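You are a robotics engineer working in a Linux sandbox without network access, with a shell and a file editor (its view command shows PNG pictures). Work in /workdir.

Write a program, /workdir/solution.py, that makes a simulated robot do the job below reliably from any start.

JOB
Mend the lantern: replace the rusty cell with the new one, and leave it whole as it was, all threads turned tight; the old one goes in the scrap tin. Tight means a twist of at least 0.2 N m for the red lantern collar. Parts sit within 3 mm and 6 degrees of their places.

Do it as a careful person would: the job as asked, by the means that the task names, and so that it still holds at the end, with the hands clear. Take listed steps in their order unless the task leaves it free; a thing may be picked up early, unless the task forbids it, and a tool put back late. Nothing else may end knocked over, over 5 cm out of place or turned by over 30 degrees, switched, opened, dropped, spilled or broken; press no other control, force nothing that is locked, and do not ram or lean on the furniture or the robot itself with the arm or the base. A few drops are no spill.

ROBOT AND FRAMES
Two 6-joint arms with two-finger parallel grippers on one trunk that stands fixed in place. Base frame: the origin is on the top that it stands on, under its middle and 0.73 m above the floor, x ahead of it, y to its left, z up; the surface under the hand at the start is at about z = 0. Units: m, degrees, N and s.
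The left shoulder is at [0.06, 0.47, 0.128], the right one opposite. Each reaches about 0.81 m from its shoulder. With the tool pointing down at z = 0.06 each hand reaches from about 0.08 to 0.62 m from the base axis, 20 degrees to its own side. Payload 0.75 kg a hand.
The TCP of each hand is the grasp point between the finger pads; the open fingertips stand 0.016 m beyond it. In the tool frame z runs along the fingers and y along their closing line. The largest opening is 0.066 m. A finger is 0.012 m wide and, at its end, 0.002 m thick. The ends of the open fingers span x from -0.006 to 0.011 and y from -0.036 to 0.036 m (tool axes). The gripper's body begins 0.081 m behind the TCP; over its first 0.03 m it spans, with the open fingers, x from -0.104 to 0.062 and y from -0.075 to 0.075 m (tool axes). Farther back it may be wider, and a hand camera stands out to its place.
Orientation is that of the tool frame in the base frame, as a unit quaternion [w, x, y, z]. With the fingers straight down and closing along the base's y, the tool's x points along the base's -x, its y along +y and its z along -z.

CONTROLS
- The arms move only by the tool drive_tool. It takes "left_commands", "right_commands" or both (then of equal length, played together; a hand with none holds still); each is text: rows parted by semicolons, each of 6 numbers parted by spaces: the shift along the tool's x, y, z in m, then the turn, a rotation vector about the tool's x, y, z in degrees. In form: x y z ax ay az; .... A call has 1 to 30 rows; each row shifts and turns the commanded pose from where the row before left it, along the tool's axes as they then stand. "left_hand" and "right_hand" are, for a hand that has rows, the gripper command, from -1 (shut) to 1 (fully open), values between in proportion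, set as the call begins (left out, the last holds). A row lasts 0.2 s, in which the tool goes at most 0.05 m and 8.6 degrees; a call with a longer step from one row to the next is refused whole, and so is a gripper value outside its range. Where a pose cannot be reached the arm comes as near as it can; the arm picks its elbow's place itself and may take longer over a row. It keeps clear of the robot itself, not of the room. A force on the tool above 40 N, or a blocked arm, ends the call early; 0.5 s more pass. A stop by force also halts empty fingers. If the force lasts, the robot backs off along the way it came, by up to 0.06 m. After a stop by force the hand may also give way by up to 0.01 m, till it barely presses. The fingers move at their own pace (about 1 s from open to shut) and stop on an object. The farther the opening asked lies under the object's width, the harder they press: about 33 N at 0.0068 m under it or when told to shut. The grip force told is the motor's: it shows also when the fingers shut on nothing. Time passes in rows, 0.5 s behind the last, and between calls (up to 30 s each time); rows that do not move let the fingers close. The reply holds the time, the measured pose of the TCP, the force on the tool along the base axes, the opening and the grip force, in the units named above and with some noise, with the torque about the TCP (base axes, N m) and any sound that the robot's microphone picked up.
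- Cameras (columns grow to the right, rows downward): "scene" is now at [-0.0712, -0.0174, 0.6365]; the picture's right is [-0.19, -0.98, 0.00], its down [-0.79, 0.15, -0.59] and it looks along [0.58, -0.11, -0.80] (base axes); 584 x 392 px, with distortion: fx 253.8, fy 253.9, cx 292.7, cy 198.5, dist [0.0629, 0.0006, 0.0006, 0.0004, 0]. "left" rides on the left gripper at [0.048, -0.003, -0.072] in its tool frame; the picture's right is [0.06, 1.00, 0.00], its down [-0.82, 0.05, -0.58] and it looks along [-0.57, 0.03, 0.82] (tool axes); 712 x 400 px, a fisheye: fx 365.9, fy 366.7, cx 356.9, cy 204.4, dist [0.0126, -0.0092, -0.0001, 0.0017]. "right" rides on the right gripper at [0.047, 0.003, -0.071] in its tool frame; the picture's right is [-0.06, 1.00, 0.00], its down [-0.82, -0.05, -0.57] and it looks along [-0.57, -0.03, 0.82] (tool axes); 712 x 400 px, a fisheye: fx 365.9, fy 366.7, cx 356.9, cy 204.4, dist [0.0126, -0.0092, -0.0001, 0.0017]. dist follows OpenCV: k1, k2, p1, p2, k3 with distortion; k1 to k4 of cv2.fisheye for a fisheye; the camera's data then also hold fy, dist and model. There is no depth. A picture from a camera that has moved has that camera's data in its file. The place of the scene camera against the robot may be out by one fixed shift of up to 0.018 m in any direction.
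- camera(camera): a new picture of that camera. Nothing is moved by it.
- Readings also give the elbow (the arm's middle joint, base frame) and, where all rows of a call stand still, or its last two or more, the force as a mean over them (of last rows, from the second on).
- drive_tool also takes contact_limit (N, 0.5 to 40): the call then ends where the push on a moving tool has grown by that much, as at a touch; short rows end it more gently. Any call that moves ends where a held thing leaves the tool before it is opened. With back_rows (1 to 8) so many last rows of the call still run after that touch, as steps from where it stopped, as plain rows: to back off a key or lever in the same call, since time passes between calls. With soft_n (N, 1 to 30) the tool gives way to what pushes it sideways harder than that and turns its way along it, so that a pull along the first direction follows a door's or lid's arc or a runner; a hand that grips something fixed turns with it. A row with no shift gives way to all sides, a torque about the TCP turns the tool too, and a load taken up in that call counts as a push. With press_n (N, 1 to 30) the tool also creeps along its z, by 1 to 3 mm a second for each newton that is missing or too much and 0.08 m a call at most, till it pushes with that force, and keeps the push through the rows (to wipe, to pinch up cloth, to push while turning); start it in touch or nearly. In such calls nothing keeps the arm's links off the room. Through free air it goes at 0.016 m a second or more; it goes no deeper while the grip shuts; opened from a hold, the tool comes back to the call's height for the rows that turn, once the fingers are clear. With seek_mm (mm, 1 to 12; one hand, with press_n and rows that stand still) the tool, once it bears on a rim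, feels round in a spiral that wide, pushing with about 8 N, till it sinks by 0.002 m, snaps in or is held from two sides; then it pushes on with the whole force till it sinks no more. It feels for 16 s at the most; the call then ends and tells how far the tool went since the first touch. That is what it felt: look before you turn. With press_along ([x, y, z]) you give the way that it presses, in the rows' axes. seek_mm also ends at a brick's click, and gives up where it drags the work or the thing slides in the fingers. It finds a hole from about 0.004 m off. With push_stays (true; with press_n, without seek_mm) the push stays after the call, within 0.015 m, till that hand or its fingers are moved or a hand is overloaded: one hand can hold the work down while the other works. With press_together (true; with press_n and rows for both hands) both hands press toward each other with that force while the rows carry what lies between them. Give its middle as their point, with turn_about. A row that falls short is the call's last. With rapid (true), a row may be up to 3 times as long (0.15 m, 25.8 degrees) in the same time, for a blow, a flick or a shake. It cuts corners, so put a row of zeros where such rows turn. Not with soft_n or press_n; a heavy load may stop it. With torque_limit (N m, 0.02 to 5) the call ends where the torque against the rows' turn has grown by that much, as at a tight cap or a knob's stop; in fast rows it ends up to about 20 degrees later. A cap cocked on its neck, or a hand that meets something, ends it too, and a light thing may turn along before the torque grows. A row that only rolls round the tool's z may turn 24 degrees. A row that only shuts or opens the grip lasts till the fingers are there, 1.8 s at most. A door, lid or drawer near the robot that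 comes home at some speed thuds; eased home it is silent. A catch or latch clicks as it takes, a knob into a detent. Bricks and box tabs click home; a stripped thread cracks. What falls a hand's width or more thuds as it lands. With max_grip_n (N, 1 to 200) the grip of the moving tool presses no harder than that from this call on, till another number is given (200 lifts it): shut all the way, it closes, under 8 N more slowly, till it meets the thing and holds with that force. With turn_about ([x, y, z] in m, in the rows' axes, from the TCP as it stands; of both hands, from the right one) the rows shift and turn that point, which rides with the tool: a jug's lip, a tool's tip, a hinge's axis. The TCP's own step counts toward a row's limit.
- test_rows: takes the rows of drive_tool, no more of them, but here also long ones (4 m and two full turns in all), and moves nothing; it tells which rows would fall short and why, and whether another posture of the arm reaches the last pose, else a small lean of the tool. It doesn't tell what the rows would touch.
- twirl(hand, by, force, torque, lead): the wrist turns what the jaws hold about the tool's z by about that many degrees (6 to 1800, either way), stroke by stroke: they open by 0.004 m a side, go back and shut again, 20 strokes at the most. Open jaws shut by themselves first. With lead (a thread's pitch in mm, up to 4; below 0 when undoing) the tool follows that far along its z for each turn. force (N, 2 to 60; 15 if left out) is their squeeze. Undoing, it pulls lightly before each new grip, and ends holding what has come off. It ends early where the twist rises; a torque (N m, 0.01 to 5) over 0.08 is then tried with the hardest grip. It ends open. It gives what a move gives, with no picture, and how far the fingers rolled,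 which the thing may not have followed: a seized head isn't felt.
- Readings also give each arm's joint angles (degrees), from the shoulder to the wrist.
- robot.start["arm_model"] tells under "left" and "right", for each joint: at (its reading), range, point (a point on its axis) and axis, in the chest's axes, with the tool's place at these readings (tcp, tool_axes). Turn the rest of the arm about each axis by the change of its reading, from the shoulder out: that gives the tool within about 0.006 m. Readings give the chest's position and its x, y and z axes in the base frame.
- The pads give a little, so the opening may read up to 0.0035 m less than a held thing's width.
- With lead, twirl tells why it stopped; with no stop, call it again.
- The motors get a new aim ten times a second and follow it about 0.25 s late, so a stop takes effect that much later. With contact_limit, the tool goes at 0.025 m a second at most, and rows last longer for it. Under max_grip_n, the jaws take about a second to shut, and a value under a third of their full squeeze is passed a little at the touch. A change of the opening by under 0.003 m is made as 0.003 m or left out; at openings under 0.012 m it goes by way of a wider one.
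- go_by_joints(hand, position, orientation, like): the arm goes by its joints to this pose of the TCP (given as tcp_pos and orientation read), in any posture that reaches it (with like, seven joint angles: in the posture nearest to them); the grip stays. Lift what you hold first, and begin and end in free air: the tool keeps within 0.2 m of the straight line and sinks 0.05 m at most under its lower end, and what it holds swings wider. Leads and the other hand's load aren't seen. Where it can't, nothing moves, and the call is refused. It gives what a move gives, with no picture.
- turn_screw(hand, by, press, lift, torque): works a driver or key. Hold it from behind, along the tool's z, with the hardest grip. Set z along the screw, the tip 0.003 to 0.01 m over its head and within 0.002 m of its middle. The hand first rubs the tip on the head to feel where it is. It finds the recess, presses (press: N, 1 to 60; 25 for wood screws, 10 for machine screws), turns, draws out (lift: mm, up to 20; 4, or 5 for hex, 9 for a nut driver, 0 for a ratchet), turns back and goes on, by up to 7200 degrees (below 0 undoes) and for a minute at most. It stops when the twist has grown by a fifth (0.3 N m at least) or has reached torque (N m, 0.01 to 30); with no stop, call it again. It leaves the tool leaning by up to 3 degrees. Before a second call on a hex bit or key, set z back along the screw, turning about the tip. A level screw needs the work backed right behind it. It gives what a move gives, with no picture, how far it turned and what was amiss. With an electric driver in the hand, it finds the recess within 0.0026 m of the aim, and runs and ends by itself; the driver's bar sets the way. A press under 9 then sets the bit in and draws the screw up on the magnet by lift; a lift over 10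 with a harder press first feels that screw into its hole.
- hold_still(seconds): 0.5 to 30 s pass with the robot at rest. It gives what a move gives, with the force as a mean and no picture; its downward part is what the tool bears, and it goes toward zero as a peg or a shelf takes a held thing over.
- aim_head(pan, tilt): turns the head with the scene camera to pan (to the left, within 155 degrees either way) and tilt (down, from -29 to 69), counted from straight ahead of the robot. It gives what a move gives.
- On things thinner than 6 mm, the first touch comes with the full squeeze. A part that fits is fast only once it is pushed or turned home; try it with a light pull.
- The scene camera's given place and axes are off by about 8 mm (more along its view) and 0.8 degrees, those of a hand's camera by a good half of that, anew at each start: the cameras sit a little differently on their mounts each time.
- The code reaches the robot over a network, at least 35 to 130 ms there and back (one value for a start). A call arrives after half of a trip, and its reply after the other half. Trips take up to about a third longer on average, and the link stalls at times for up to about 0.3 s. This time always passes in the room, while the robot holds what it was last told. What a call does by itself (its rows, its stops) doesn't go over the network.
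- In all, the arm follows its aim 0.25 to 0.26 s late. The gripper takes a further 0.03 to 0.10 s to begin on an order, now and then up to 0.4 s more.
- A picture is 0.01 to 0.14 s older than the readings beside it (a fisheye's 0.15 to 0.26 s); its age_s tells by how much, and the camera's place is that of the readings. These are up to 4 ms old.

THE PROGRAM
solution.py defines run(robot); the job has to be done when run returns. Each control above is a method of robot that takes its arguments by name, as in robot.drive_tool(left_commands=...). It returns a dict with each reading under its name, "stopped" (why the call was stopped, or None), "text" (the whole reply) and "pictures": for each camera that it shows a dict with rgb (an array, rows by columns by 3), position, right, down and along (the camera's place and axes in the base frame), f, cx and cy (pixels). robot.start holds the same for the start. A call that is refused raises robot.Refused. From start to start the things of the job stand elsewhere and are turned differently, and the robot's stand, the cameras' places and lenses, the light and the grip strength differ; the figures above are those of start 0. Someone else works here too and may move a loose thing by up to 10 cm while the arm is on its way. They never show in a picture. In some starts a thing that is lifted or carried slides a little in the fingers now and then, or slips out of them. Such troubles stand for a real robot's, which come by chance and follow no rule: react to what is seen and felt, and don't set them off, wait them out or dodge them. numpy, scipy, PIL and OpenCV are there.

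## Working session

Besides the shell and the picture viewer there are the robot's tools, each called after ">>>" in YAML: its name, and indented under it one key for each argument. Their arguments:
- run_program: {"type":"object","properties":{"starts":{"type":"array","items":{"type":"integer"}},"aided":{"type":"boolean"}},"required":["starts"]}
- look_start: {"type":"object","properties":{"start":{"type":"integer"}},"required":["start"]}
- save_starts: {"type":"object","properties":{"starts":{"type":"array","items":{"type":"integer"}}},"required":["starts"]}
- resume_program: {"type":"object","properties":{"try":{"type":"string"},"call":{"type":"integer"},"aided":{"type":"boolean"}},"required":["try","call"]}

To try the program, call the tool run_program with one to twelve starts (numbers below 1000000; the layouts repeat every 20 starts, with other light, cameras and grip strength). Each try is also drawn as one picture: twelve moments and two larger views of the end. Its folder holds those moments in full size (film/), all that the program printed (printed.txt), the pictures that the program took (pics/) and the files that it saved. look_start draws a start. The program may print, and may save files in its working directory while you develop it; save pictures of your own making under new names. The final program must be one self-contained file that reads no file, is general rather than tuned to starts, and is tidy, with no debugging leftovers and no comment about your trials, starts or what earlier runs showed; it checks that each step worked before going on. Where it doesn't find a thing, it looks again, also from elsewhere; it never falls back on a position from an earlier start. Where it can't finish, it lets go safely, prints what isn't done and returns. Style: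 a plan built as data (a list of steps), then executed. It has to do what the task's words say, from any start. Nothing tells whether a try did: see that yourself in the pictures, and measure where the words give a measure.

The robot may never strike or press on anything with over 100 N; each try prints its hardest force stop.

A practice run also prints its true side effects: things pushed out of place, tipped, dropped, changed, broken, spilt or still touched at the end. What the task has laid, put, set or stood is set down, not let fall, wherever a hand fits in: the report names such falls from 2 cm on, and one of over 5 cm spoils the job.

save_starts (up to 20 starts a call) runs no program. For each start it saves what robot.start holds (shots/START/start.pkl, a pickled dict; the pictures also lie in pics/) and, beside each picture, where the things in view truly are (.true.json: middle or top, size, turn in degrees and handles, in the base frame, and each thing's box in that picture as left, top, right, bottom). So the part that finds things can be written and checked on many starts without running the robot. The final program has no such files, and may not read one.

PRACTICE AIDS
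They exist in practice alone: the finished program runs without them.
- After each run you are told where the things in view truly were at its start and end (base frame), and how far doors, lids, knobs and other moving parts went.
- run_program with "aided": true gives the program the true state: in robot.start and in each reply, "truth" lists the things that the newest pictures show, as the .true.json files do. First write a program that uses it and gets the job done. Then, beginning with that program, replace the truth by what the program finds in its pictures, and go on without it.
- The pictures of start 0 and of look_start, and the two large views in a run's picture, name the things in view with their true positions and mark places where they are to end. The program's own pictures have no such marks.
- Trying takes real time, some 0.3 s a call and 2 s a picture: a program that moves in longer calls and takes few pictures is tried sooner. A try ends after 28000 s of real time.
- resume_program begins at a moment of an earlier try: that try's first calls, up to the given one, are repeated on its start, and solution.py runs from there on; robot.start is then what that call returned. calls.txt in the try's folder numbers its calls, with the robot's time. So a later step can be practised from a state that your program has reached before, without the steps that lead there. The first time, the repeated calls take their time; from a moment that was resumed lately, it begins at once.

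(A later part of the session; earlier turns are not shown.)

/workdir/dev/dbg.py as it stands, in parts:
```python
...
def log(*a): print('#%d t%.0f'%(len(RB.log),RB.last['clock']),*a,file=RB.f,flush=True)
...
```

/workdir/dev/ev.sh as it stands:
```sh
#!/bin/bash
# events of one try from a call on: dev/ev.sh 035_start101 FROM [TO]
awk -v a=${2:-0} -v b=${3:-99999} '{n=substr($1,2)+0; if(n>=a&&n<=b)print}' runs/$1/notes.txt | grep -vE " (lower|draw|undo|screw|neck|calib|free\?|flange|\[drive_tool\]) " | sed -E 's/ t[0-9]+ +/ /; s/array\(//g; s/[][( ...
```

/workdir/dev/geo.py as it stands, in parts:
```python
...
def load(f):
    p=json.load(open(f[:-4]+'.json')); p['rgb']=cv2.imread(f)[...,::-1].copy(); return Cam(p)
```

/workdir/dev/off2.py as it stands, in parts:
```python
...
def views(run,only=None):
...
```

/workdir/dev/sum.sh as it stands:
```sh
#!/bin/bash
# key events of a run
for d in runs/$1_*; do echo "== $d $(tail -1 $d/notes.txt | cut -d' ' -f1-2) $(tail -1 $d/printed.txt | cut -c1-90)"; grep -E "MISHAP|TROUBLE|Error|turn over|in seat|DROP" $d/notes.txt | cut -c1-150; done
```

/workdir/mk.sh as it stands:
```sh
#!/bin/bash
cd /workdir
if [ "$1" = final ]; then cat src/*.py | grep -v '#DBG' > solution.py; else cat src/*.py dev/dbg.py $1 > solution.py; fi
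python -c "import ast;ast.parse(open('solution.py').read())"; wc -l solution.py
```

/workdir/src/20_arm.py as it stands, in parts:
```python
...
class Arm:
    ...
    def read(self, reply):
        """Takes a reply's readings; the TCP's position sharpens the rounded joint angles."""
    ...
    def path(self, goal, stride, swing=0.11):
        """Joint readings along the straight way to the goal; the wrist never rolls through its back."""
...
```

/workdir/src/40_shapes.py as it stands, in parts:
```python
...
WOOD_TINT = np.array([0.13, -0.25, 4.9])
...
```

```bash
cd /workdir; dev/sum.sh 036; for d in runs/036_*; do echo $d; grep -E " put new cell|in hand new cell|new cell refine|refine new cell" $d/notes.txt | cut -c1-150 | sed -E 's/ +/ /g'; done
```

```text
== runs/036_start101 #813 t1092 The lantern is mended.
== runs/036_start102 #804 t1057 The lantern is mended.
== runs/036_start114 #797 t1069 The lantern is mended.
== runs/036_start81 #788 t1041 The lantern is mended.
== runs/036_start94 #803 t1048 The lantern is mended.
== runs/036_start97 #832 t1093 The lantern is mended.
#457 t588 MISHAP the left arm was stopped in row 10 (left hand): the held thing left the tool
#473 t609 in seat? new cell [-5.7  8.6  8. ] 0.27
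runs/036_start101
#482 t629 refine new cell [325.7 -45.3 0. ] [ 0.2 -0.1 0. ] 0.70
#498 t652 in hand new cell w 0.0309 at [324. -43.5 79. ] change [-0.5 -0. 0. ] tilt [-59.9 2.3] 0.77
#503 t660 in hand new cell w 0.0309 at [326.3 104.9 76.3] change [ 0.4 -0. -0.3] tilt [114.9 0.4] 0.73
#524 t690 put new cell True [ 0.9 -1.6 12.1] 10.2 tilt [114.8 0.4]
#528 t695 refine new cell [324.8 104.7 8. ] [-1.3 0.7 0. ] 0.62
runs/036_start102
#463 t592 refine new cell [246. 79.1 0. ] [-0.1 -0.4 0. ] 0.75
#480 t617 in hand new cell w 0.031 at [244.2 80. 81.6] change [-0.3 0.1 0.7] tilt [-58.9 0.8] 0.71
#486 t624 in hand new cell w 0.031 at [278.4 161.4 74. ] change [ 0.8 -0.3 -0.7] tilt [-92.7 0.2] 0.74
#507 t654 put new cell True [-0.2 0.9 10.1] 10.0 tilt [57.2 0.1]
#511 t659 refine new cell [277.9 160.2 8. ] [-0.1 -1.6 0. ] 0.86
runs/036_start114
#462 t603 refine new cell [317.4 187.9 0. ] [-0.4 0.2 0. ] 0.79
#478 t627 in hand new cell w 0.0312 at [315.3 191.2 84.6] change [ 1. -0.3 0.3] tilt [-62. 1.5] 0.68
#482 t632 in hand new cell w 0.0312 at [321.9 105.6 75.3] change [ 0.2 -0. 0. ] tilt [-93.1 0.1] 0.64
#503 t663 put new cell True [-0.1 -1. 10.5] 10.5 tilt [88. 0.5]
#507 t667 refine new cell [321. 107. 8.] [1. 1.6 0. ] 0.86
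runs/036_start81
#446 t578 refine new cell [325.8 -45.7 0. ] [0.1 0.4 0. ] 0.69
#463 t603 in hand new cell w 0.0311 at [325.4 -43.8 80. ] change [ 0.5 -0.1 -0.5] tilt [-64.6 1.4] 0.73
#468 t610 in hand new cell w 0.0311 at [325.3 104.2 77.1] change [ 0.3 -0. -0.3] tilt [107.2 0.2] 0.74
#488 t638 put new cell True [ 1.8 -1.5 14.2] 12.4 tilt [143.6 0.5]
#492 t642 refine new cell [324.6 103.1 8. ] [-2.2 -0.1 0. ] 0.52
runs/036_start94
#459 t582 refine new cell [317.7 188. 0. ] [ 0. -0. 0.] 0.78
#475 t604 in hand new cell w 0.031 at [314.5 191. 85. ] change [ 1.2 -0.2 0.6] tilt [-56.7 1.8] 0.76
#480 t610 in hand new cell w 0.031 at [320.8 106.6 71. ] change [ 0.4 0. -0.4] tilt [-35.8 0.2] 0.80
#503 t642 put new cell True [-0.6 -0. 9.8] 10.1 tilt [-74.7 0.1]
#507 t647 refine new cell [321.6 105.7 8. ] [ 1.4 -0.1 0. ] 0.80
runs/036_start97
#444 t567 refine new cell [194.1 -85. 0. ] [-0.5 0.3 0. ] 0.74
#490 t634 refine new cell [194.1 -83.1 0. ] [-0.2 0.1 0. ] 0.76
#506 t657 in hand new cell w 0.031 at [194. -82.3 75.9] change [ 0.1 -0.1 1.1] tilt [-76.9 2.4] 0.74
#511 t665 in hand new cell w 0.031 at [290.9 117.3 76.7] change [ 0.3 -0.1 -0.3] tilt [135. 0.2] 0.75
#532 t694 put new cell True [ 1.1 -1. 12.2] 11.2 tilt [117.9 0.1]
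#536 t699 refine new cell [291.4 119.3 8. ] [-0.6 2.3 0. ] 0.71
```

```bash
cd /workdir; W=200 dev/ev.sh 036_start97 440 495; python - <<'E'
import pickle
st,lg,V=pickle.load(open('runs/036_start97/log.pkl','rb'))
for i in range(453,459):
    n,k,r=lg[i];print(i+1,n,{a:(b if 'commands' not in a else len(b.split(';'))) for a,b in k.items()},r.get('left_tcp_pos'),r.get('left_gripper_width'),r.get('left_gripper_force'),r['stopped'])
print(lg[456][2]['text'][:600])
E
```

```text
#444 refine new cell 194 -85 0 -0 0 0 0.74
#456 closed new cell 0.031 24 193 -83 54
#457 MISHAP the left arm was stopped in row 10 left hand: the held thing left the tool
#462 TRUE new 179 -90 35 y54 t0
#462 recognise collar 271, 279, 0, 0, 0 0.92
#466 recognise globe 331, 399, 0, 0, 0 0.53
#470 recognise head 150, 20, 0, 0, 0 0.76
#473 in seat? new cell -5 8 8 0.27
#481 recognise new cell 194, -83, 0, 102, 1 0.65
#484 recognise new cell 194, -82, -0, 0, 0 0.53
#486 recognise new cell 194, -83, 0, 0, 0 0.98
#486 transfer new cell left lean 10 in the lantern 291 117 0 
#490 refine new cell 194 -83 0 -0 0 0 0.76
454 drive_tool {'left_commands': 4} [0.1818, -0.0827, 0.0598] 0.0659 0.0 None
455 drive_tool {'left_commands': 4} [0.182, -0.0819, 0.0569] 0.0659 0.1 None
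456 drive_tool {'left_commands': 3, 'max_grip_n': 25, 'left_hand': -1.0} [0.1817, -0.0822, 0.0558] 0.031 24.5 None
457 drive_tool {'left_commands': 12} [0.1804, -0.0809, 0.115] 0.0 12.3 stopped in row 10 (left hand): the held thing left the tool; the commanded pose is now the measured one
458 drive_tool {'left_commands': 3, 'left_hand': 1.0} [0.18, -0.0812, 0.1149] 0.0655 0.1 None
459 drive_tool {'left_commands': 7} [0.1803, -0.0811, 0.1556] 0.0655 0.1 None
clock: 587.5
left_tcp_pos: [0.1804, -0.0809, 0.115]
left_orientation: [0.041, 0.641, 0.763, -0.069]
left_force: [1.4, -3.8, 0.7]
left_moment: [0.14, 0.1, 0.01]
left_gripper_width: 0.0
left_gripper_force: 12.3
left_joint angles: [76.4, 38.9, 0.0, 53.4, 3.6, 79.3, -4.1]
left_elbow: [0.115, 0.2419, 0.324]
right_tcp_pos: [0.3001, -0.4354, 0.2451]
right_orientation: [0.017, 0.01, 1.0, -0.012]
right_force: [0.5, 0.5, 0.3]
right_moment: [-0.03, 0.03, -0.04]
right_gripper_width: 0.0659
right_gripper_force: 0.1
right_joint angles: [9.6, -23.2, 0.0, 109.8, -1.7, 91.6, 10.6]
right_elbow: [-0.002, -0.4808
```

```bash
cd /workdir; cp -r src dev/src_v036; ./mk.sh dev/slip.py
```

```text
2153 solution.py
```

>>> run_program:
  starts: [115,116,117,118,119,120,121,122]
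  aided: true

```text
start 115: the program ran to its end; ended at 1176 s after 909 calls; force stops 0; side effects: none; picture: runs/037_start115/film.png
truly, at the start (base frame, m): cell middle [0.196, -0.024, 0.035], turned -151.0 degrees; white light head middle [0.33, 0.16, 0.085], turned -90.0 degrees; silver reflector middle [0.33, 0.16, 0.09], turned -90.0 degrees; clear lantern globe middle [0.33, 0.16, 0.092], turned -90.0 degrees; red lantern collar middle [0.33, 0.16, 0.059], turned -90.0 degrees; scrap tin top [0.427, -0.037, 0.004], turned -35.0 degrees; scrap tin middle [0.427, -0.037, 0.02], turned -35.0 degrees; red lantern foot middle [0.329, 0.16, 0.028], turned -90.0 degrees; porcelain fuse cover middle [0.38, -0.36, 0.016], turned -86.0 degrees; brown switch dome middle [0.49, -0.335, 0.013], turned -90.0 degrees; red cartridge fuse middle [0.275, -0.368, 0.011], turned -86.0 degrees; leaflet middle [0.642, 0.235, 0.133], turned -87.0 degrees; porcelain fuse cover middle [0.38, -0.43, 0.016], turned -88.0 degrees; blue cartridge fuse middle [0.275, -0.434, 0.011], turned -87.0 degrees
truly, at the end (base frame, m): white light head middle [0.331, 0.159, 0.085], turned -106.0 degrees; silver reflector middle [0.331, 0.159, 0.09], turned -107.0 degrees; clear lantern globe middle [0.331, 0.16, 0.092], turned -85.0 degrees; red lantern collar middle [0.331, 0.159, 0.059], turned 19.0 degrees; rusty cell middle [0.428, -0.036, 0.039], turned -143.0 degrees; scrap tin top [0.427, -0.037, 0.004], turned -35.0 degrees; porcelain fuse cover middle [0.38, -0.43, 0.016], turned -88.0 degrees; blue cartridge fuse middle [0.275, -0.434, 0.011], turned -87.0 degrees; porcelain fuse cover middle [0.38, -0.36, 0.016], turned -86.0 degrees; porcelain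 fuse cover middle [0.38, -0.5, 0.016], turned -93.0 degrees; red cartridge fuse middle [0.275, -0.368, 0.011], turned -86.0 degrees; yellow cartridge fuse middle [0.275, -0.5, 0.011], turned -95.0 degrees; porcelain tumbler switch middle [0.49, -0.42, 0.02], turned -90.0 degrees; brown switch dome middle [0.49, -0.335, 0.013], turned -90.0 degrees; porcelain tumbler switch middle [0.49, -0.5, 0.02], turned -90.0 degrees; red lantern foot middle [0.33, 0.159, 0.028], turned -90.0 degrees
Mishap: dev slip.
Mishap: dev slip.
The lantern is mended.

start 116: the program ran to its end; ended at 559 s after 405 calls; force stops 0; side effects: lantern globe on the floor; picture: runs/037_start116/film.png
truly, at the start (base frame, m): cell middle [0.297, -0.15, 0.035], turned 158.0 degrees; white light head middle [0.33, 0.01, 0.085], turned -90.0 degrees; silver reflector middle [0.33, 0.01, 0.09], turned -90.0 degrees; clear lantern globe middle [0.33, 0.01, 0.092], turned -90.0 degrees; red lantern collar middle [0.33, 0.01, 0.059], turned -90.0 degrees; scrap tin top [0.408, -0.215, 0.004], turned -105.0 degrees; scrap tin middle [0.408, -0.215, 0.02], turned -105.0 degrees; red lantern foot middle [0.329, 0.01, 0.028], turned -90.0 degrees; leaflet middle [0.587, 0.118, 0.133], turned -79.0 degrees; porcelain fuse cover middle [0.38, -0.51, 0.016], turned -86.0 degrees; brown switch dome middle [0.49, -0.485, 0.013], turned -90.0 degrees; red cartridge fuse middle [0.275, -0.518, 0.011], turned -86.0 degrees
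truly, at the end (base frame, m): cell middle [0.297, -0.15, 0.035], turned 158.0 degrees; white light head middle [0.33, 0.01, 0.085], turned -89.0 degrees; silver reflector middle [0.331, 0.01, 0.09], turned -89.0 degrees; red lantern collar middle [0.249, 0.176, 0.021], turned 86.0 degrees; scrap tin top [0.408, -0.215, 0.004], turned -105.0 degrees; porcelain fuse cover middle [0.38, -0.51, 0.016], turned -86.0 degrees; red cartridge fuse middle [0.275, -0.518, 0.011], turned -86.0 degrees; porcelain fuse cover middle [0.38, -0.58, 0.016], turned -88.0 degrees; blue cartridge fuse middle [0.275, -0.584, 0.011], turned -87.0 degrees; brown switch dome middle [0.49, -0.485, 0.013], turned -90.0 degrees; porcelain fuse cover middle [0.38, -0.65, 0.016], turned -93.0 degrees; yellow cartridge fuse middle [0.275, -0.65, 0.011], turned -95.0 degrees; porcelain tumbler switch middle [0.49, -0.57, 0.02], turned -90.0 degrees; scrap tin middle [0.408, -0.215, 0.02], turned -105.0 degrees; porcelain tumbler switch middle [0.49, -0.65, 0.02], turned -90.0 degrees; leaflet middle [0.587, 0.118, 0.133], turned -79.0 degrees
Mishap: dev slip.
Mishap: dev slip.
Stopped: the globe is not to be found. Not done: take the globe off; take the light head with its reflector off; put the rusty cell in the scrap tin; put the new cell in; put the light head back; make sure that it has its reflector; put the reflector back, if it has come off; put the globe back; put the collar back; screw the collar tight; take the hands away.

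start 117: the program ran to its end; ended at 705 s after 524 calls; force stops 0; side effects: none; picture: runs/037_start117/film.png
truly, at the start (base frame, m): cell middle [0.179, -0.092, 0.035], turned 55.0 degrees; white light head middle [0.28, 0.11, 0.085], turned -90.0 degrees; silver reflector middle [0.28, 0.11, 0.09], turned -90.0 degrees; clear lantern globe middle [0.28, 0.11, 0.092], turned -90.0 degrees; red lantern collar middle [0.28, 0.11, 0.059], turned -90.0 degrees; scrap tin top [0.292, -0.155, 0.004], turned -76.0 degrees; scrap tin middle [0.292, -0.155, 0.02], turned -76.0 degrees; red lantern foot middle [0.279, 0.11, 0.028], turned -90.0 degrees; leaflet middle [0.538, 0.016, 0.133], turned -102.0 degrees; porcelain fuse cover middle [0.33, -0.41, 0.016], turned -86.0 degrees; brown switch dome middle [0.44, -0.385, 0.013], turned -90.0 degrees; red cartridge fuse middle [0.225, -0.418, 0.011], turned -86.0 degrees
truly, at the end (base frame, m): cell middle [0.179, -0.092, 0.035], turned 55.0 degrees; white light head middle [0.18, 0.18, 0.029], turned -84.0 degrees; silver reflector middle [0.179, 0.179, 0.034], turned -82.0 degrees; clear lantern globe middle [0.137, 0.014, 0.033], turned -111.0 degrees; red lantern collar middle [0.283, 0.309, 0.021], turned 156.0 degrees; rusty cell middle [0.271, 0.109, 0.08], turned -93.0 degrees; scrap tin top [0.292, -0.155, 0.004], turned -76.0 degrees; porcelain fuse cover middle [0.33, -0.41, 0.016], turned -86.0 degrees; porcelain fuse cover middle [0.33, -0.48, 0.016], turned -88.0 degrees; red cartridge fuse middle [0.225, -0.418, 0.011], turned -86.0 degrees; blue cartridge fuse middle [0.225, -0.484, 0.011], turned -87.0 degrees; porcelain fuse cover middle [0.33, -0.55, 0.016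], turned -93.0 degrees; brown switch dome middle [0.44, -0.385, 0.013], turned -90.0 degrees; yellow cartridge fuse middle [0.225, -0.55, 0.011], turned -95.0 degrees; porcelain tumbler switch middle [0.44, -0.47, 0.02], turned -90.0 degrees; porcelain tumbler switch middle [0.44, -0.55, 0.02], turned -90.0 degrees
Mishap: dev slip.
Mishap: dev slip.
Mishap: the rusty cell has left the fingers.
Stopped: the rusty cell is not to be found. Not done: put the rusty cell in the scrap tin; put the new cell in; put the light head back; make sure that it has its reflector; put the reflector back, if it has come off; put the globe back; put the collar back; screw the collar tight; take the hands away.

start 118: the program ran to its end; ended at 1395 s after 1000 calls; force stops 0; side effects: none; picture: runs/037_start118/film.png
truly, at the start (base frame, m): cell middle [0.153, 0.052, 0.035], turned 136.0 degrees; white light head middle [0.33, 0.06, 0.085], turned -90.0 degrees; silver reflector middle [0.33, 0.06, 0.09], turned -90.0 degrees; clear lantern globe middle [0.33, 0.06, 0.092], turned -90.0 degrees; red lantern collar middle [0.33, 0.06, 0.059], turned -90.0 degrees; scrap tin top [0.426, -0.132, 0.004], turned 70.0 degrees; scrap tin middle [0.426, -0.132, 0.02], turned 70.0 degrees; red lantern foot middle [0.329, 0.06, 0.028], turned -90.0 degrees; leaflet middle [0.64, 0.0, 0.133], turned -89.0 degrees; porcelain fuse cover middle [0.38, -0.46, 0.016], turned -86.0 degrees; brown switch dome middle [0.49, -0.435, 0.013], turned -90.0 degrees; red cartridge fuse middle [0.275, -0.468, 0.011], turned -86.0 degrees
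truly, at the end (base frame, m): white light head middle [0.329, 0.059, 0.085], turned -77.0 degrees; silver reflector middle [0.329, 0.058, 0.09], turned -77.0 degrees; clear lantern globe middle [0.329, 0.058, 0.092], turned -48.0 degrees; red lantern collar middle [0.711, 0.627, 0.029], turned -138.0 degrees; rusty cell middle [0.423, -0.134, 0.02], turned -20.0 degrees; scrap tin top [0.426, -0.132, 0.004], turned 70.0 degrees; porcelain fuse cover middle [0.38, -0.46, 0.016], turned -86.0 degrees; red cartridge fuse middle [0.275, -0.468, 0.011], turned -86.0 degrees; porcelain fuse cover middle [0.38, -0.53, 0.016], turned -88.0 degrees; blue cartridge fuse middle [0.275, -0.534, 0.011], turned -87.0 degrees; porcelain fuse cover middle [0.38, -0.6, 0.016], turned -93.0 degrees; brown switch dome middle [0.49, -0.435, 0.013], turned -90.0 degrees; yellow cartridge fuse middle [0.275, -0.6, 0.011], turned -95.0 degrees; porcelain tumbler switch middle [0.49, -0.52, 0.02], turned -90.0 degrees; porcelain tumbler switch middle [0.49, -0.6, 0.02], turned -90.0 degrees; scrap tin middle [0.426, -0.132, 0.02], turned 70.0 degrees
Mishap: dev slip.
Mishap: dev slip.
Mishap: dev slip.
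Mishap: dev slip.
Mishap: dev slip.
Stopped: the collar is not to be found. Not done: put the collar back; screw the collar tight; take the hands away.

start 119: the program ran to its end; ended at 390 s after 294 calls; force stops 0; side effects: lantern globe is still touched; picture: runs/037_start119/film.png
truly, at the start (base frame, m): cell middle [0.226, -0.022, 0.035], turned 54.0 degrees; white light head middle [0.33, 0.16, 0.085], turned -90.0 degrees; silver reflector middle [0.33, 0.16, 0.09], turned -90.0 degrees; clear lantern globe middle [0.33, 0.16, 0.092], turned -90.0 degrees; red lantern collar middle [0.33, 0.16, 0.059], turned -90.0 degrees; scrap tin top [0.324, -0.01, 0.004], turned -86.0 degrees; scrap tin middle [0.324, -0.01, 0.02], turned -86.0 degrees; leaflet middle [0.551, 0.192, 0.133], turned -93.0 degrees; red lantern foot middle [0.329, 0.16, 0.028], turned -90.0 degrees; porcelain fuse cover middle [0.38, -0.36, 0.016], turned -86.0 degrees; red cartridge fuse middle [0.275, -0.368, 0.011], turned -86.0 degrees; brown switch dome middle [0.49, -0.335, 0.013], turned -90.0 degrees
truly, at the end (base frame, m): cell middle [0.226, -0.022, 0.035], turned 54.0 degrees; white light head middle [0.33, 0.16, 0.085], turned -78.0 degrees; silver reflector middle [0.33, 0.16, 0.09], turned -80.0 degrees; clear lantern globe middle [0.321, 0.427, 0.23], turned -84.0 degrees; red lantern collar middle [0.293, 0.324, 0.021], turned 95.0 degrees; scrap tin top [0.324, -0.01, 0.004], turned -86.0 degrees; porcelain fuse cover middle [0.38, -0.43, 0.016], turned -88.0 degrees; blue cartridge fuse middle [0.275, -0.434, 0.011], turned -87.0 degrees; porcelain fuse cover middle [0.38, -0.36, 0.016], turned -86.0 degrees; red cartridge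 fuse middle [0.275, -0.368, 0.011], turned -86.0 degrees; porcelain fuse cover middle [0.38, -0.5, 0.016], turned -93.0 degrees; yellow cartridge fuse middle [0.275, -0.5, 0.011], turned -95.0 degrees; porcelain tumbler switch middle [0.49, -0.42, 0.02], turned -90.0 degrees; porcelain tumbler switch middle [0.49, -0.5, 0.02], turned -90.0 degrees; brown switch dome middle [0.49, -0.335, 0.013], turned -90.0 degrees; red lantern foot middle [0.329, 0.16, 0.028], turned -89.0 degrees
Mishap: dev slip.
Mishap: something stands where the globe was to go.
Mishap: something stands where the globe was to go.
Mishap: the left arm cannot reach [0.341 0.413 0.177].
Mishap: something stands where the globe was to go.
Mishap: something stands where the globe was to go.
While letting go: something stands where the globe was to go.
While letting go: something stands where the globe was to go.
Stopped: there were too many mishaps. Not done: take the globe off; take the light head with its reflector off; put the rusty cell in the scrap tin; put the new cell in; put the light head back; make sure that it has its reflector; put the reflector back, if it has come off; put the globe back; put the collar back; screw the collar tight; take the hands away.

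start 120: the program ran to its end; ended at 1498 s after 1078 calls; force stops 0; side effects: none; picture: runs/037_start120/film.png
truly, at the start (base frame, m): cell middle [0.319, 0.05, 0.035], turned 66.0 degrees; white light head middle [0.33, 0.16, 0.085], turned -90.0 degrees; silver reflector middle [0.33, 0.16, 0.09], turned -90.0 degrees; clear lantern globe middle [0.33, 0.16, 0.092], turned -90.0 degrees; red lantern collar middle [0.33, 0.16, 0.059], turned -90.0 degrees; scrap tin top [0.348, -0.083, 0.004], turned -166.0 degrees; scrap tin middle [0.348, -0.083, 0.02], turned -166.0 degrees; leaflet middle [0.554, 0.165, 0.133], turned -88.0 degrees; red lantern foot middle [0.329, 0.16, 0.028], turned -90.0 degrees; porcelain fuse cover middle [0.38, -0.36, 0.016], turned -86.0 degrees; brown switch dome middle [0.49, -0.335, 0.013], turned -90.0 degrees; red cartridge fuse middle [0.275, -0.368, 0.011], turned -86.0 degrees; porcelain fuse cover middle [0.38, -0.43, 0.016], turned -88.0 degrees; blue cartridge fuse middle [0.275, -0.434, 0.011], turned -87.0 degrees
truly, at the end (base frame, m): white light head middle [0.331, 0.159, 0.085], turned -13.0 degrees; silver reflector middle [0.332, 0.159, 0.09], turned -15.0 degrees; clear lantern globe middle [0.331, 0.159, 0.092], turned -165.0 degrees; red lantern collar middle [0.331, 0.159, 0.059], turned 64.0 degrees; rusty cell middle [0.349, -0.083, 0.039], turned -76.0 degrees; scrap tin top [0.349, -0.083, 0.004], turned -166.0 degrees; porcelain fuse cover middle [0.38, -0.43, 0.016], turned -88.0 degrees; blue cartridge fuse middle [0.275, -0.434, 0.011], turned -87.0 degrees; porcelain fuse cover middle [0.38, -0.36, 0.016], turned -86.0 degrees; porcelain fuse cover middle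 [0.38, -0.5, 0.016], turned -93.0 degrees; red cartridge fuse middle [0.275, -0.368, 0.011], turned -86.0 degrees; yellow cartridge fuse middle [0.275, -0.5, 0.011], turned -95.0 degrees; porcelain tumbler switch middle [0.49, -0.42, 0.02], turned -90.0 degrees; brown switch dome middle [0.49, -0.335, 0.013], turned -90.0 degrees; porcelain tumbler switch middle [0.49, -0.5, 0.02], turned -90.0 degrees; red lantern foot middle [0.33, 0.159, 0.028], turned -90.0 degrees
Mishap: dev slip.
Mishap: dev slip.
Mishap: the globe is not where it was.
Mishap: dev slip.
The lantern is mended.

start 121: the program ran to its end; ended at 1631 s after 1178 calls; force stops 0; side effects: none; picture: runs/037_start121/film.png
truly, at the start (base frame, m): cell middle [0.332, -0.04, 0.035], turned 100.0 degrees; white light head middle [0.33, 0.11, 0.085], turned -90.0 degrees; silver reflector middle [0.33, 0.11, 0.09], turned -90.0 degrees; clear lantern globe middle [0.33, 0.11, 0.092], turned -90.0 degrees; red lantern collar middle [0.33, 0.11, 0.059], turned -90.0 degrees; scrap tin top [0.265, -0.185, 0.004], turned -78.0 degrees; leaflet middle [0.59, 0.196, 0.133], turned -74.0 degrees; scrap tin middle [0.265, -0.185, 0.02], turned -78.0 degrees; red lantern foot middle [0.329, 0.11, 0.028], turned -90.0 degrees; red cartridge fuse middle [0.275, -0.418, 0.011], turned -86.0 degrees; porcelain fuse cover middle [0.38, -0.41, 0.016], turned -86.0 degrees
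truly, at the end (base frame, m): white light head middle [0.331, 0.109, 0.085], turned -77.0 degrees; silver reflector middle [0.331, 0.108, 0.09], turned -76.0 degrees; clear lantern globe middle [0.33, 0.109, 0.092], turned 132.0 degrees; red lantern collar middle [0.331, 0.11, 0.059], turned 93.0 degrees; rusty cell middle [0.266, -0.185, 0.039], turned -102.0 degrees; scrap tin top [0.265, -0.185, 0.004], turned -78.0 degrees; porcelain fuse cover middle [0.38, -0.41, 0.016], turned -86.0 degrees; porcelain fuse cover middle [0.38, -0.48, 0.016], turned -88.0 degrees; red cartridge fuse middle [0.275, -0.418, 0.011], turned -86.0 degrees; blue cartridge fuse middle [0.275, -0.484, 0.011], turned -87.0 degrees; porcelain fuse cover middle [0.38, -0.55, 0.016], turned -93.0 degrees; yellow cartridge fuse middle [0.275, -0.55, 0.011], turned -95.0 degrees; brown switch dome middle [0.49, -0.385, 0.013], turned -90.0 degrees; porcelain tumbler switch middle [0.49, -0.47, 0.02], turned -90.0 degrees; porcelain tumbler switch middle [0.49, -0.55, 0.02], turned -90.0 degrees; scrap tin middle [0.265, -0.185, 0.02], turned -78.0 degrees
Mishap: dev slip.
Mishap: dev slip.
Mishap: the right arm was stopped in row 9 (right hand): the held thing left the tool.
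Mishap: dev slip.
The lantern is mended.

start 122: the program ran to its end; ended at 1484 s after 1096 calls; force stops 0; side effects: lantern cell old was dropped, not set down; picture: runs/037_start122/film.png
truly, at the start (base frame, m): cell middle [0.247, 0.079, 0.035], turned 69.0 degrees; white light head middle [0.28, 0.16, 0.085], turned -90.0 degrees; silver reflector middle [0.28, 0.16, 0.09], turned -90.0 degrees; clear lantern globe middle [0.28, 0.16, 0.092], turned -90.0 degrees; red lantern collar middle [0.28, 0.16, 0.059], turned -90.0 degrees; scrap tin top [0.302, -0.131, 0.004], turned -88.0 degrees; porcelain fuse cover middle [0.33, -0.5, 0.016], turned -93.0 degrees; porcelain fuse cover middle [0.33, -0.43, 0.016], turned -88.0 degrees; porcelain tumbler switch middle [0.44, -0.5, 0.02], turned -90.0 degrees; porcelain tumbler switch middle [0.44, -0.42, 0.02], turned -90.0 degrees; porcelain fuse cover middle [0.33, -0.36, 0.016], turned -86.0 degrees; brown switch dome middle [0.44, -0.335, 0.013], turned -90.0 degrees; yellow cartridge fuse middle [0.225, -0.5, 0.011], turned -95.0 degrees; blue cartridge fuse middle [0.225, -0.434, 0.011], turned -87.0 degrees; red cartridge fuse middle [0.225, -0.368, 0.011], turned -86.0 degrees; red lantern foot middle [0.279, 0.16, 0.028], turned -90.0 degrees
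truly, at the end (base frame, m): white light head middle [0.28, 0.16, 0.085], turned -87.0 degrees; silver reflector middle [0.28, 0.159, 0.09], turned -93.0 degrees; clear lantern globe middle [0.28, 0.16, 0.092], turned -90.0 degrees; red lantern collar middle [0.28, 0.16, 0.059], turned -91.0 degrees; rusty cell middle [0.306, -0.101, 0.02], turned 105.0 degrees; scrap tin top [0.309, -0.13, 0.004], turned -88.0 degrees; porcelain fuse cover middle [0.33, -0.43, 0.016], turned -88.0 degrees; porcelain fuse cover middle [0.33, -0.36, 0.016], turned -86.0 degrees; porcelain fuse cover middle [0.33, -0.5, 0.016], turned -93.0 degrees; blue cartridge fuse middle [0.225, -0.434, 0.011], turned -87.0 degrees; red cartridge fuse middle [0.225, -0.368, 0.011], turned -86.0 degrees; yellow cartridge fuse middle [0.225, -0.5, 0.011], turned -95.0 degrees; porcelain tumbler switch middle [0.44, -0.42, 0.02], turned -90.0 degrees; brown switch dome middle [0.44, -0.335, 0.013], turned -90.0 degrees; porcelain tumbler switch middle [0.44, -0.5, 0.02], turned -90.0 degrees; red lantern foot middle [0.279, 0.16, 0.028], turned -91.0 degrees
Mishap: dev slip.
Mishap: dev slip.
Mishap: dev slip.
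Mishap: dev slip.
Mishap: dev slip.
Mishap: dev slip.
The lantern is mended.
```

```bash
cd /workdir; ./mk.sh; dev/sum.sh 037
```

```text
2119 solution.py
== runs/037_start115 #905 t1171 The lantern is mended.
#321 t400 DROP head 0/13 [-1.2 -0.2 92.1]
#323 t402 MISHAP dev slip
#346 t436 in seat? head [ 1.   0.8 56. ] 0.55
#712 t921 DROP collar 5/16 [-10.  125.3 138.8]
#714 t923 MISHAP dev slip
#718 t927 in seat? collar [-0.5  5.9 80. ] 0.32
== runs/037_start116 #394 t538 Stopped: the globe is not to be found. Not done: take the globe off; take the light head w
#196 t247 DROP collar 0/16 [  0.4   0.3 136.8]
#198 t250 MISHAP dev slip
#210 t269 in seat? collar [-0.7  1.5 51. ] 0.50
#314 t384 DROP globe 3/14 [-34.2  -0.9 125.2]
#316 t386 MISHAP dev slip
#334 t410 in seat? globe [-9.2  9.6 80. ] 0.26
#394 t538 TROUBLE the globe is not to be found
== runs/037_start117 #517 t696 Stopped: the rusty cell is not to be found. Not done: put the rusty cell in the scrap tin;
#189 t245 DROP collar 5/14 [ -8.1  58.  140.7]
#191 t248 MISHAP dev slip
#204 t268 in seat? collar [-2.4  7.3 80. ] 0.31
#221 t294 turn over collar left 0.002 [  0. 180.  90.  -0.  38.]
#269 t371 turn over collar left 0.002 [-97.  90.  12. -97.  32.]
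#416 t561 DROP head 10/15 [-92.5  66.4  96.7]
#418 t563 MISHAP dev slip
#438 t593 in seat? head [-4.2 10.8 56. ] 0.24
#479 t644 MISHAP the rusty cell has left the fingers
#501 t677 in seat? rusty cell [-3.4  3.   8. ] 0.27
#517 t696 TROUBLE the rusty cell is not to be found
== runs/037_start118 #991 t1382 Stopped: the collar is not to be found. Not done: put the collar back; screw the collar ti
#205 t256 DROP collar 12/16 [-59.1 128.1 146.1]
#207 t258 MISHAP dev slip
#220 t278 in seat? collar [-6.   5.2 80. ] 0.24
#324 t389 DROP globe 3/16 [-12.8  31.2 130.9]
#326 t392 MISHAP dev slip
#341 t417 in seat? globe [-0.5  1.9 59. ] 0.25
#357 t450 turn over globe left 0.002 [-74.2  92.   12.  -74.2  33. ]
#493 t634 DROP rusty cell 6/17 [-58.3 -44.9  88.8]
#495 t636 MISHAP dev slip
#517 t668 in seat? rusty cell [-4.7  2.5  8. ] 0.39
#540 t715 turn over rusty cell right 0.0 [ 2.6 90.  90.   2.6  7. ]
#547 t738 turn over rusty cell right 0.0 [ 2.6 90.  90.   2.6  7. ]
#626 t855 DROP new cell 12/15 [-35.   -2.2  86.6]
#628 t858 MISHAP dev slip
#642 t874 in seat? new cell [-7.4  8.4  8. ] 0.25
#658 t910 turn over new cell left 0.002 [-125.6  149.5   90.  -125.6   22.7]
#713 t994 turn over new cell left 0.002 [-99.4  90.   12.  -99.4  32. ]
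#958 t1338 DROP collar 26/30 [ 12.4  47.5 143.7]
#960 t1340 MISHAP dev slip
#964 t1343 in seat? collar [-4.5  4.8 80. ] 0.27
#991 t1382 TROUBLE the collar is not to be found
== runs/037_start119 #294 t390 Stopped: there were too many mishaps. Not done: take the globe off; take the light head wi
#208 t249 DROP globe 2/15 [-23.4   0.7 129.5]
#210 t252 MISHAP dev slip
#223 t266 in seat? globe [-10.5   7.8  80. ] 0.24
#240 t299 turn over globe left 0.002 [13.7 92.  12.  13.7 33. ]
#267 t347 MISHAP something stands where the globe was to go
#271 t352 MISHAP something stands where the globe was to go
#271 t352 MISHAP the left arm cannot reach [0.341 0.413 0.177]
#275 t360 MISHAP something stands where the globe was to go
#279 t368 MISHAP something stands where the globe was to go
#279 t368 TROUBLE there were too many mishaps
== runs/037_start120 #1074 t1494 The lantern is mended.
#304 t382 DROP head 11/15 [-128.1   -2.2   96.2]
#306 t384 MISHAP dev slip
#327 t414 in seat? head [-4.1  8.1 56. ] 0.22
#346 t453 turn over head left 0.002 [-176.6  101.    12.  -176.6   37.5]
#540 t724 DROP new cell 7/10 [ -2.8 -34.8  91.8]
#542 t727 MISHAP dev slip
#559 t746 in seat? new cell [-7.3  9.1  8. ] 0.39
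#577 t780 turn over new cell left 0.0 [-89.9  90.   90.  -89.9   7. ]
#625 t861 turn over new cell left 0.002 [45.2 90.  12.  45.2 32. ]
#781 t1089 MISHAP the globe is not where it was
#818 t1147 DROP globe 12/20 [-40.1 -89.7 130.3]
#820 t1149 MISHAP dev slip
#827 t1157 in seat? globe [-2.6  3.4 59. ] 0.24
== runs/037_start121 #1174 t1626 The lantern is mended.
#284 t358 DROP globe 8/17 [-66.1 -69.2 132.4]
#286 t360 MISHAP dev slip
#304 t387 in seat? globe [-7.2  4.9 59. ] 0.21
#321 t426 turn over globe left 0.002 [53.3 92.  12.  53.3 33. ]
#460 t624 DROP rusty cell 0/13 [-1.2  0.8 82.6]
#462 t627 MISHAP dev slip
#489 t664 in seat? rusty cell [-0.6  0.4  8. ] 0.89
#568 t764 MISHAP the right arm was stopped in row 9 (right hand): the held thing left the tool
#596 t807 in seat? rusty cell [-4.7  2.8  8. ] 0.39
#870 t1195 DROP collar 10/16 [-22.1  66.4 140.1]
#872 t1197 MISHAP dev slip
#876 t1200 in seat? collar [-3.3 -0.1 80. ] 0.26
#894 t1231 turn over collar left 0.0 [-104.   90.   90. -104.    7.]
#941 t1303 turn over collar left 0.002 [-57.9  90.   12.  -57.9  32. ]
== runs/037_start122 #1092 t1479 The lantern is mended.
#302 t383 DROP head 13/14 [  10.7 -147.5   95.1]
#304 t385 MISHAP dev slip
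#325 t416 in seat? head [-3.7 10.  56. ] 0.24
#368 t468 DROP rusty cell 0/14 [-0.3  1.8 81.8]
#370 t471 MISHAP dev slip
#395 t504 in seat? rusty cell [-1.   1.1  8. ] 0.91
#482 t615 DROP rusty cell 21/22 [  -4.8 -307.2  102.1]
#484 t618 MISHAP dev slip
#507 t651 in seat? rusty cell [-4.6  4.5  8. ] 0.36
#539 t696 DROP new cell 4/8 [-17.7 -42.8  91.1]
#541 t698 MISHAP dev slip
#558 t717 in seat? new cell [-6.5  7.7  8. ] 0.27
#574 t750 turn over new cell left 0.0 [-97.7  90.   90.  -97.7  18.3]
#623 t825 turn over new cell left 0.002 [-94.1  90.   12.   85.9  46. ]
#741 t1002 DROP head 2/13 [   7.6 -124.    91.7]
#743 t1004 MISHAP dev slip
#757 t1022 in seat? head [-3.5 10.1 56. ] 0.25
#900 t1224 DROP collar 0/16 [ 29.4 179.7 137.7]
#902 t1227 MISHAP dev slip
#907 t1232 in seat? collar [-1.4  1.1 80. ] 0.25
```

```bash
cd /workdir; dev/ev.sh 037_start119 150 | cut -c1-130
```

```text
#152 TRUE collar 291 324 39 y95 t1
#152 in hand collar w 0.0565 at 289 320 17 change -0 0 0 tilt 134 0 0.87
#161 put collar True 1 -0 0 0 tilt 149 0
#165 TRUE collar 293 324 21 y95 t0
#165 refine collar 291 319 0 0 -0 0 0.81
#165 STEP take the globe off
#165 transfer globe left lean 0 on the bench 150 160 0
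#169 refine globe 327 155 59 0 0 0 0.68
#183 closed globe 0.0441 21 327 154 105
#191 TRUE globe 330 160 108 y-79 t0
#207 TRUE globe 329 160 160 y-79 t0
#207 in hand globe w 0.0441 at 326 154 127 change -0 0 0 tilt 94 0 0.67
#207 landing 150 160 0 -73
#208 DROP globe 2/15 -23 0 129
#210 MISHAP dev slip
#214 TRUE globe 60 205 24 y-76 t92
#214 recognise collar 291, 318, 0, 0, 0 0.68
#217 recognise new cell 220, -25, 0, 0, 0 0.91
#220 recognise tin 317, -12, 0, 0, 0 0.75
#223 in seat? globe -10 7 80 0.24
#230 recognise globe 26, 196, 24, 13, 92 0.84
#234 recognise globe 26, 196, 24, 13, 92 0.74
#237 recognise globe 26, 195, 24, 13, 92 0.79
#240 recognise globe 26, 195, 24, 13, 92 0.69
#240 turn over globe left 0.002 13 92 12 13 33 
#260 closed globe 0.0436 21 62 204 33
#263 TRUE globe 57 207 150 y-76 t92
#263 in hand globe w 0.0436 at 24 198 147 change -2 0 2 tilt 13 91 0.59
#263 landing 150 200 0 -136
#267 TRUE globe 155 204 170 y144 t12
#267 in hand globe w 0.0436 at 155 203 138 change 0 -0 0 tilt -138 11 0.49
#267 bare? 169 139
#267 MISHAP something stands where the globe was to go
#267 landing 150 60 0 -97
#271 TRUE globe 155 64 169 y-176 t12
#271 in hand globe w 0.0436 at 150 61 135 change -1 0 4 tilt -98 11 0.48
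#271 bare? 169 140
#271 MISHAP something stands where the globe was to go
#271 landing 350 400 0 -53
#271 MISHAP the left arm cannot reach 0.341 0.413 0.177
#271 landing 230 260 0 13
#275 TRUE globe 226 263 170 y-64 t12
#275 in hand globe w 0.0436 at 225 259 135 change -0 0 1 tilt 14 11 0.43
#275 bare? 169 168
#275 MISHAP something stands where the globe was to go
#275 landing 210 120 0 -87
#279 TRUE globe 213 131 172 y-166 t12
#279 in hand globe w 0.0436 at 210 126 137 change 0 0 -0 tilt -87 12 0.52
#279 bare? 169 168
#279 MISHAP something stands where the globe was to go
#279 TROUBLE there were too many mishaps
#279 landing 230 40 0 -48
#282 TRUE globe 232 49 173 y-126 t11
#282 in hand globe w 0.0436 at 224 48 141 change 1 -0 -5 tilt -47 11 0.44
#282 bare? 169 169
#282 landing 150 -40 0 -100
#287 TRUE globe 157 -35 169 y-179 t12
#287 in hand globe w 0.0436 at 151 -33 137 change 0 -0 -0 tilt -100 11 0.54
#287 bare? 169 141
#290 TRUE globe 293 206 168 y-133 t59
#294 TRUE globe 321 427 230 y-84 t59
```

```bash
cd /workdir; dev/ev.sh 037_start117 440 | cut -c1-130; grep -E "^#4(6|7)[0-9] .*draw" runs/037_start117/notes.txt | cut -c1-400; cat > dev/v1.py <<'E'
exec(open('dev/off2.py').read())
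ims=[]
for run,ids in (('037_start119',{267,275}),('037_start117',{479,501})):
    for v in views(run,ids):
        im=v.rgb[::-1,::-1,::-1].astype(np.uint8).copy();ims.append(im)
        if '119' in run:
            logs=np.log(cv2.GaussianBlur(v.rgb,(0,0),.7)+10);t=np.dstack([logs[...,0]-logs[...,1],logs[...,2]-logs[...,1],logs.mean(2)])
            w=t[(np.abs(t[...,:2]-WOOD_TINT[:2]).max(-1)<.12)&(t[...,2]>4.2)];print(v.i,len(w),np.median(w,axis=0),t[100,350],t[350,350],t[200,100])
cv2.imwrite('dev/m.png',np.vstack([np.hstack(ims[:2]),np.hstack(ims[2:4])]))
E
python dev/v1.py
```

```text
#445 recognise head 189, 185, -0, 0, 0 0.60
#445 STEP put the rusty cell in the scrap tin
#445 transfer rusty cell left lean 0 on the bench 250 -20 0
#448 refine rusty cell 291 118 8 -0 1 0 0.84
#460 closed rusty cell 0.0309 22 291 118 75
#479 TRUE old 271 109 80 y-93 t19
#479 MISHAP the rusty cell has left the fingers
#483 recognise collar 290, 316, 0, 0, 0 0.81
#487 recognise globe 149, 19, 0, 0, 0 0.75
#490 recognise head 189, 184, 0, 0, 0 0.57
#493 recognise new cell 194, -85, 0, 0, 0 1.00
#497 recognise tin 305, -149, 0, 0, 0 0.75
#501 in seat? rusty cell -3 3 8 0.27
#505 recognise tin 306, -149, 0, 0, 0 0.75
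#507 in tin? 0.00
#517 TROUBLE the rusty cell is not to be found
#476 t642 draw 2.5(-0.1,-0.0) 4.1(-0.1,0.0) 10.2(-0.3,0.1) 13.3(-0.9,0.8) 17.6(-0.5,0.5) 19.7(-0.2,0.2) 24.6(0.0,0.1) 27.3(0.3,-0.5) 30.6(-0.3,0.2) 34.2(-0.2,0.1) 39.1(0.1,0.2) 41.4(0.4,-0.1) 44.4(0.1,-0.2) 48.3(-0.1,0.7) 52.3(0.4,-0.1)
267 57722 [ 0.134 -0.248  4.711] [ 0.036 -0.094  4.255] [ 0.035 -0.026  5.169] [ 0.145 -0.196  3.178]
275 71149 [ 0.139 -0.27   4.88 ] [ 0.032 -0.028  4.996] [ 0.064 -0.138  4.946] [ 0.159 -0.255  3.438]
```

View /workdir/dev/m.png

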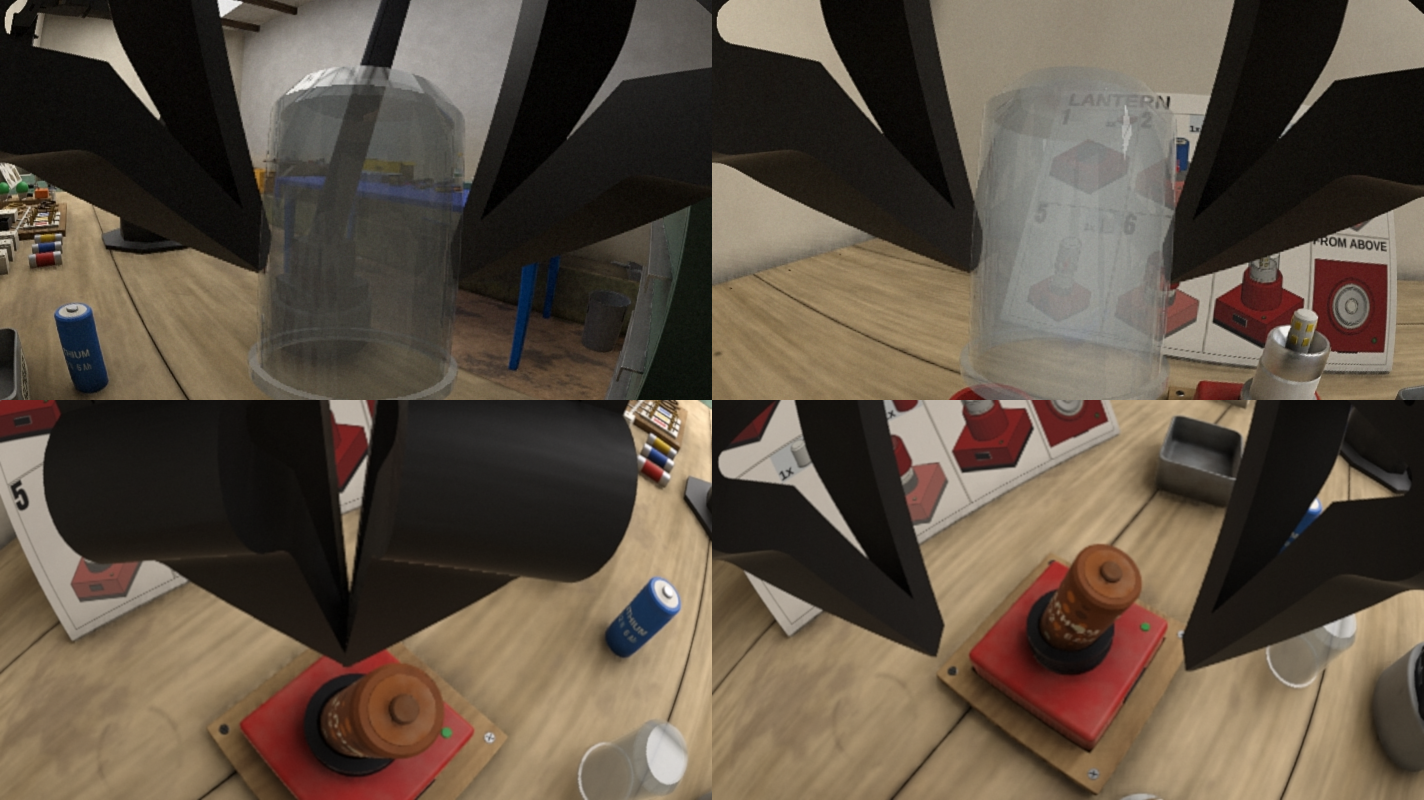

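```bash
cd /workdir; cat > dev/slips.py <<'E'
import pickle,glob,numpy as np,re,os
W={'collar':.057,'globe':.0443,'head':.038,'cell':.0316}
n=0
for d in sorted(glob.glob('runs/0[1-9]*')):
    if not os.path.exists(d+'/log.pkl'): continue
    try: L=pickle.load(open(d+'/log.pkl','rb'))[1]
    except Exception as e: continue
    n+=1
    for side in ('left','right'):
        held=None
        for i,(name,k,r) in enumerate(L):
            if side+'_gripper_width' not in r: continue
            w=r[side+'_gripper_width'];p=np.array(r[side+'_tcp_pos']);cmd=k.get(side+'_hand')
            if cmd is not None:
                held=(i,p,w,r['clock']) if cmd==-1 and w>.025 else None
                prev=p;continue
            if held and w<held[2]-.008:
                nm=min(W,key=lambda a:abs(W[a]-held[2]))
                print(d[5:],i+1,side,nm,'grip z %.0f'%(held[1][2]*1e3),'before',((prev-held[1])*1e3).round(),'at',((p-held[1])*1e3).round(),'w %.0f'%(w*1e3),'t %.1f'%(r['clock']-held[3]),(r['stopped'] or '')[:18])
                held=None
            prev=p
print(n)
E
python dev/slips.py
```

```text
018_start21 254 left head grip z 77 before [-1.  1. 36.] at [-81.  38.  42.] w 0 t 6.6 stopped in row 5 (
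027_start81 457 left cell grip z 65 before [0. 0. 0.] at [ 1.  1. 56.] w 0 t 2.8 stopped in row 9 (
027_start94 488 right cell grip z 70 before [0. 0. 0.] at [-0. -1. 37.] w 0 t 2.6 stopped in row 8 (
027_start97 397 right cell grip z 65 before [0. 0. 0.] at [-1.  0. 51.] w 0 t 2.7 stopped in row 9 (
027_start97 469 right cell grip z 64 before [0. 0. 0.] at [-0.  1. 57.] w 0 t 3.0 stopped in row 11 
034_start101 467 left cell grip z 64 before [0. 0. 0.] at [ 0.  2. 84.] w 0 t 3.2 stopped in row 12 
034_start102 478 left cell grip z 67 before [0. 0. 0.] at [-1. -0. 84.] w 0 t 3.4 stopped in row 12 
034_start106 203 left collar grip z 83 before [-21. 185.  91.] at [-18. 184. -26.] w 36 t 30.7 stopped in row 12 
035_start102 448 left head grip z 32 before [14. -8.  6.] at [ 13. -10.   3.] w 24 t 24.7 stopped in row 4 (
036_start97 457 left cell grip z 56 before [0. 0. 0.] at [-1.  1. 59.] w 0 t 3.1 stopped in row 10 
037_start117 478 left cell grip z 77 before [-0. -0. 77.] at [-1.  1. 79.] w 0 t 15.2 
037_start121 568 right cell grip z 55 before [0. 0. 0.] at [-1. -1. 55.] w 0 t 3.0 stopped in row 9 (
113
```

```bash
cd /workdir; cat > dev/slides.py <<'E'
import glob,re,sys
for d in sorted(sum((glob.glob('runs/%s_*'%r) for r in sys.argv[1:]),[]),key=lambda d:(int(d.split('start')[1]),d)):
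    out=[]
    for l in open(d+'/notes.txt'):
        m=re.search(r'^#(\d+) .*in hand (.*) w [\d.]+ at .* change \[(.*?)\] tilt \[(.*?)\] ([\d.]+)',l)
        if m:
            c=[float(x) for x in m[3].split()]
            if c[2]>3.5 and float(m[5])>.42: out.append('%s#%s:%.0f'%(m[2].replace(' cell',''),m[1],c[2]))
        if 'left the' in l and 'MISHAP' in l: out.append('OUT'+l.split()[0])
    print(d[5:],*out)
E
python dev/slides.py 027 034 036 037
```

```text
027_start81 head#301:12 OUT#457
036_start81 collar#634:4
027_start83
027_start86
027_start88
027_start92 rusty#354:4
027_start93
027_start94 globe#339:5 OUT#488
036_start94
027_start95
027_start96
027_start97 OUT#397 OUT#469
036_start97 OUT#457
027_start98
027_start99
034_start100
034_start101 OUT#467
036_start101
034_start102 OUT#478
036_start102 collar#202:4
034_start103
034_start104
034_start105 new#470:14
034_start106 OUT#203
034_start107
036_start114
037_start115 rusty#487:4
037_start116
037_start117 OUT#479
037_start118
037_start119 globe#271:4
037_start120 head#371:5
037_start121 globe#344:10 OUT#568
037_start122 globe#262:5
```

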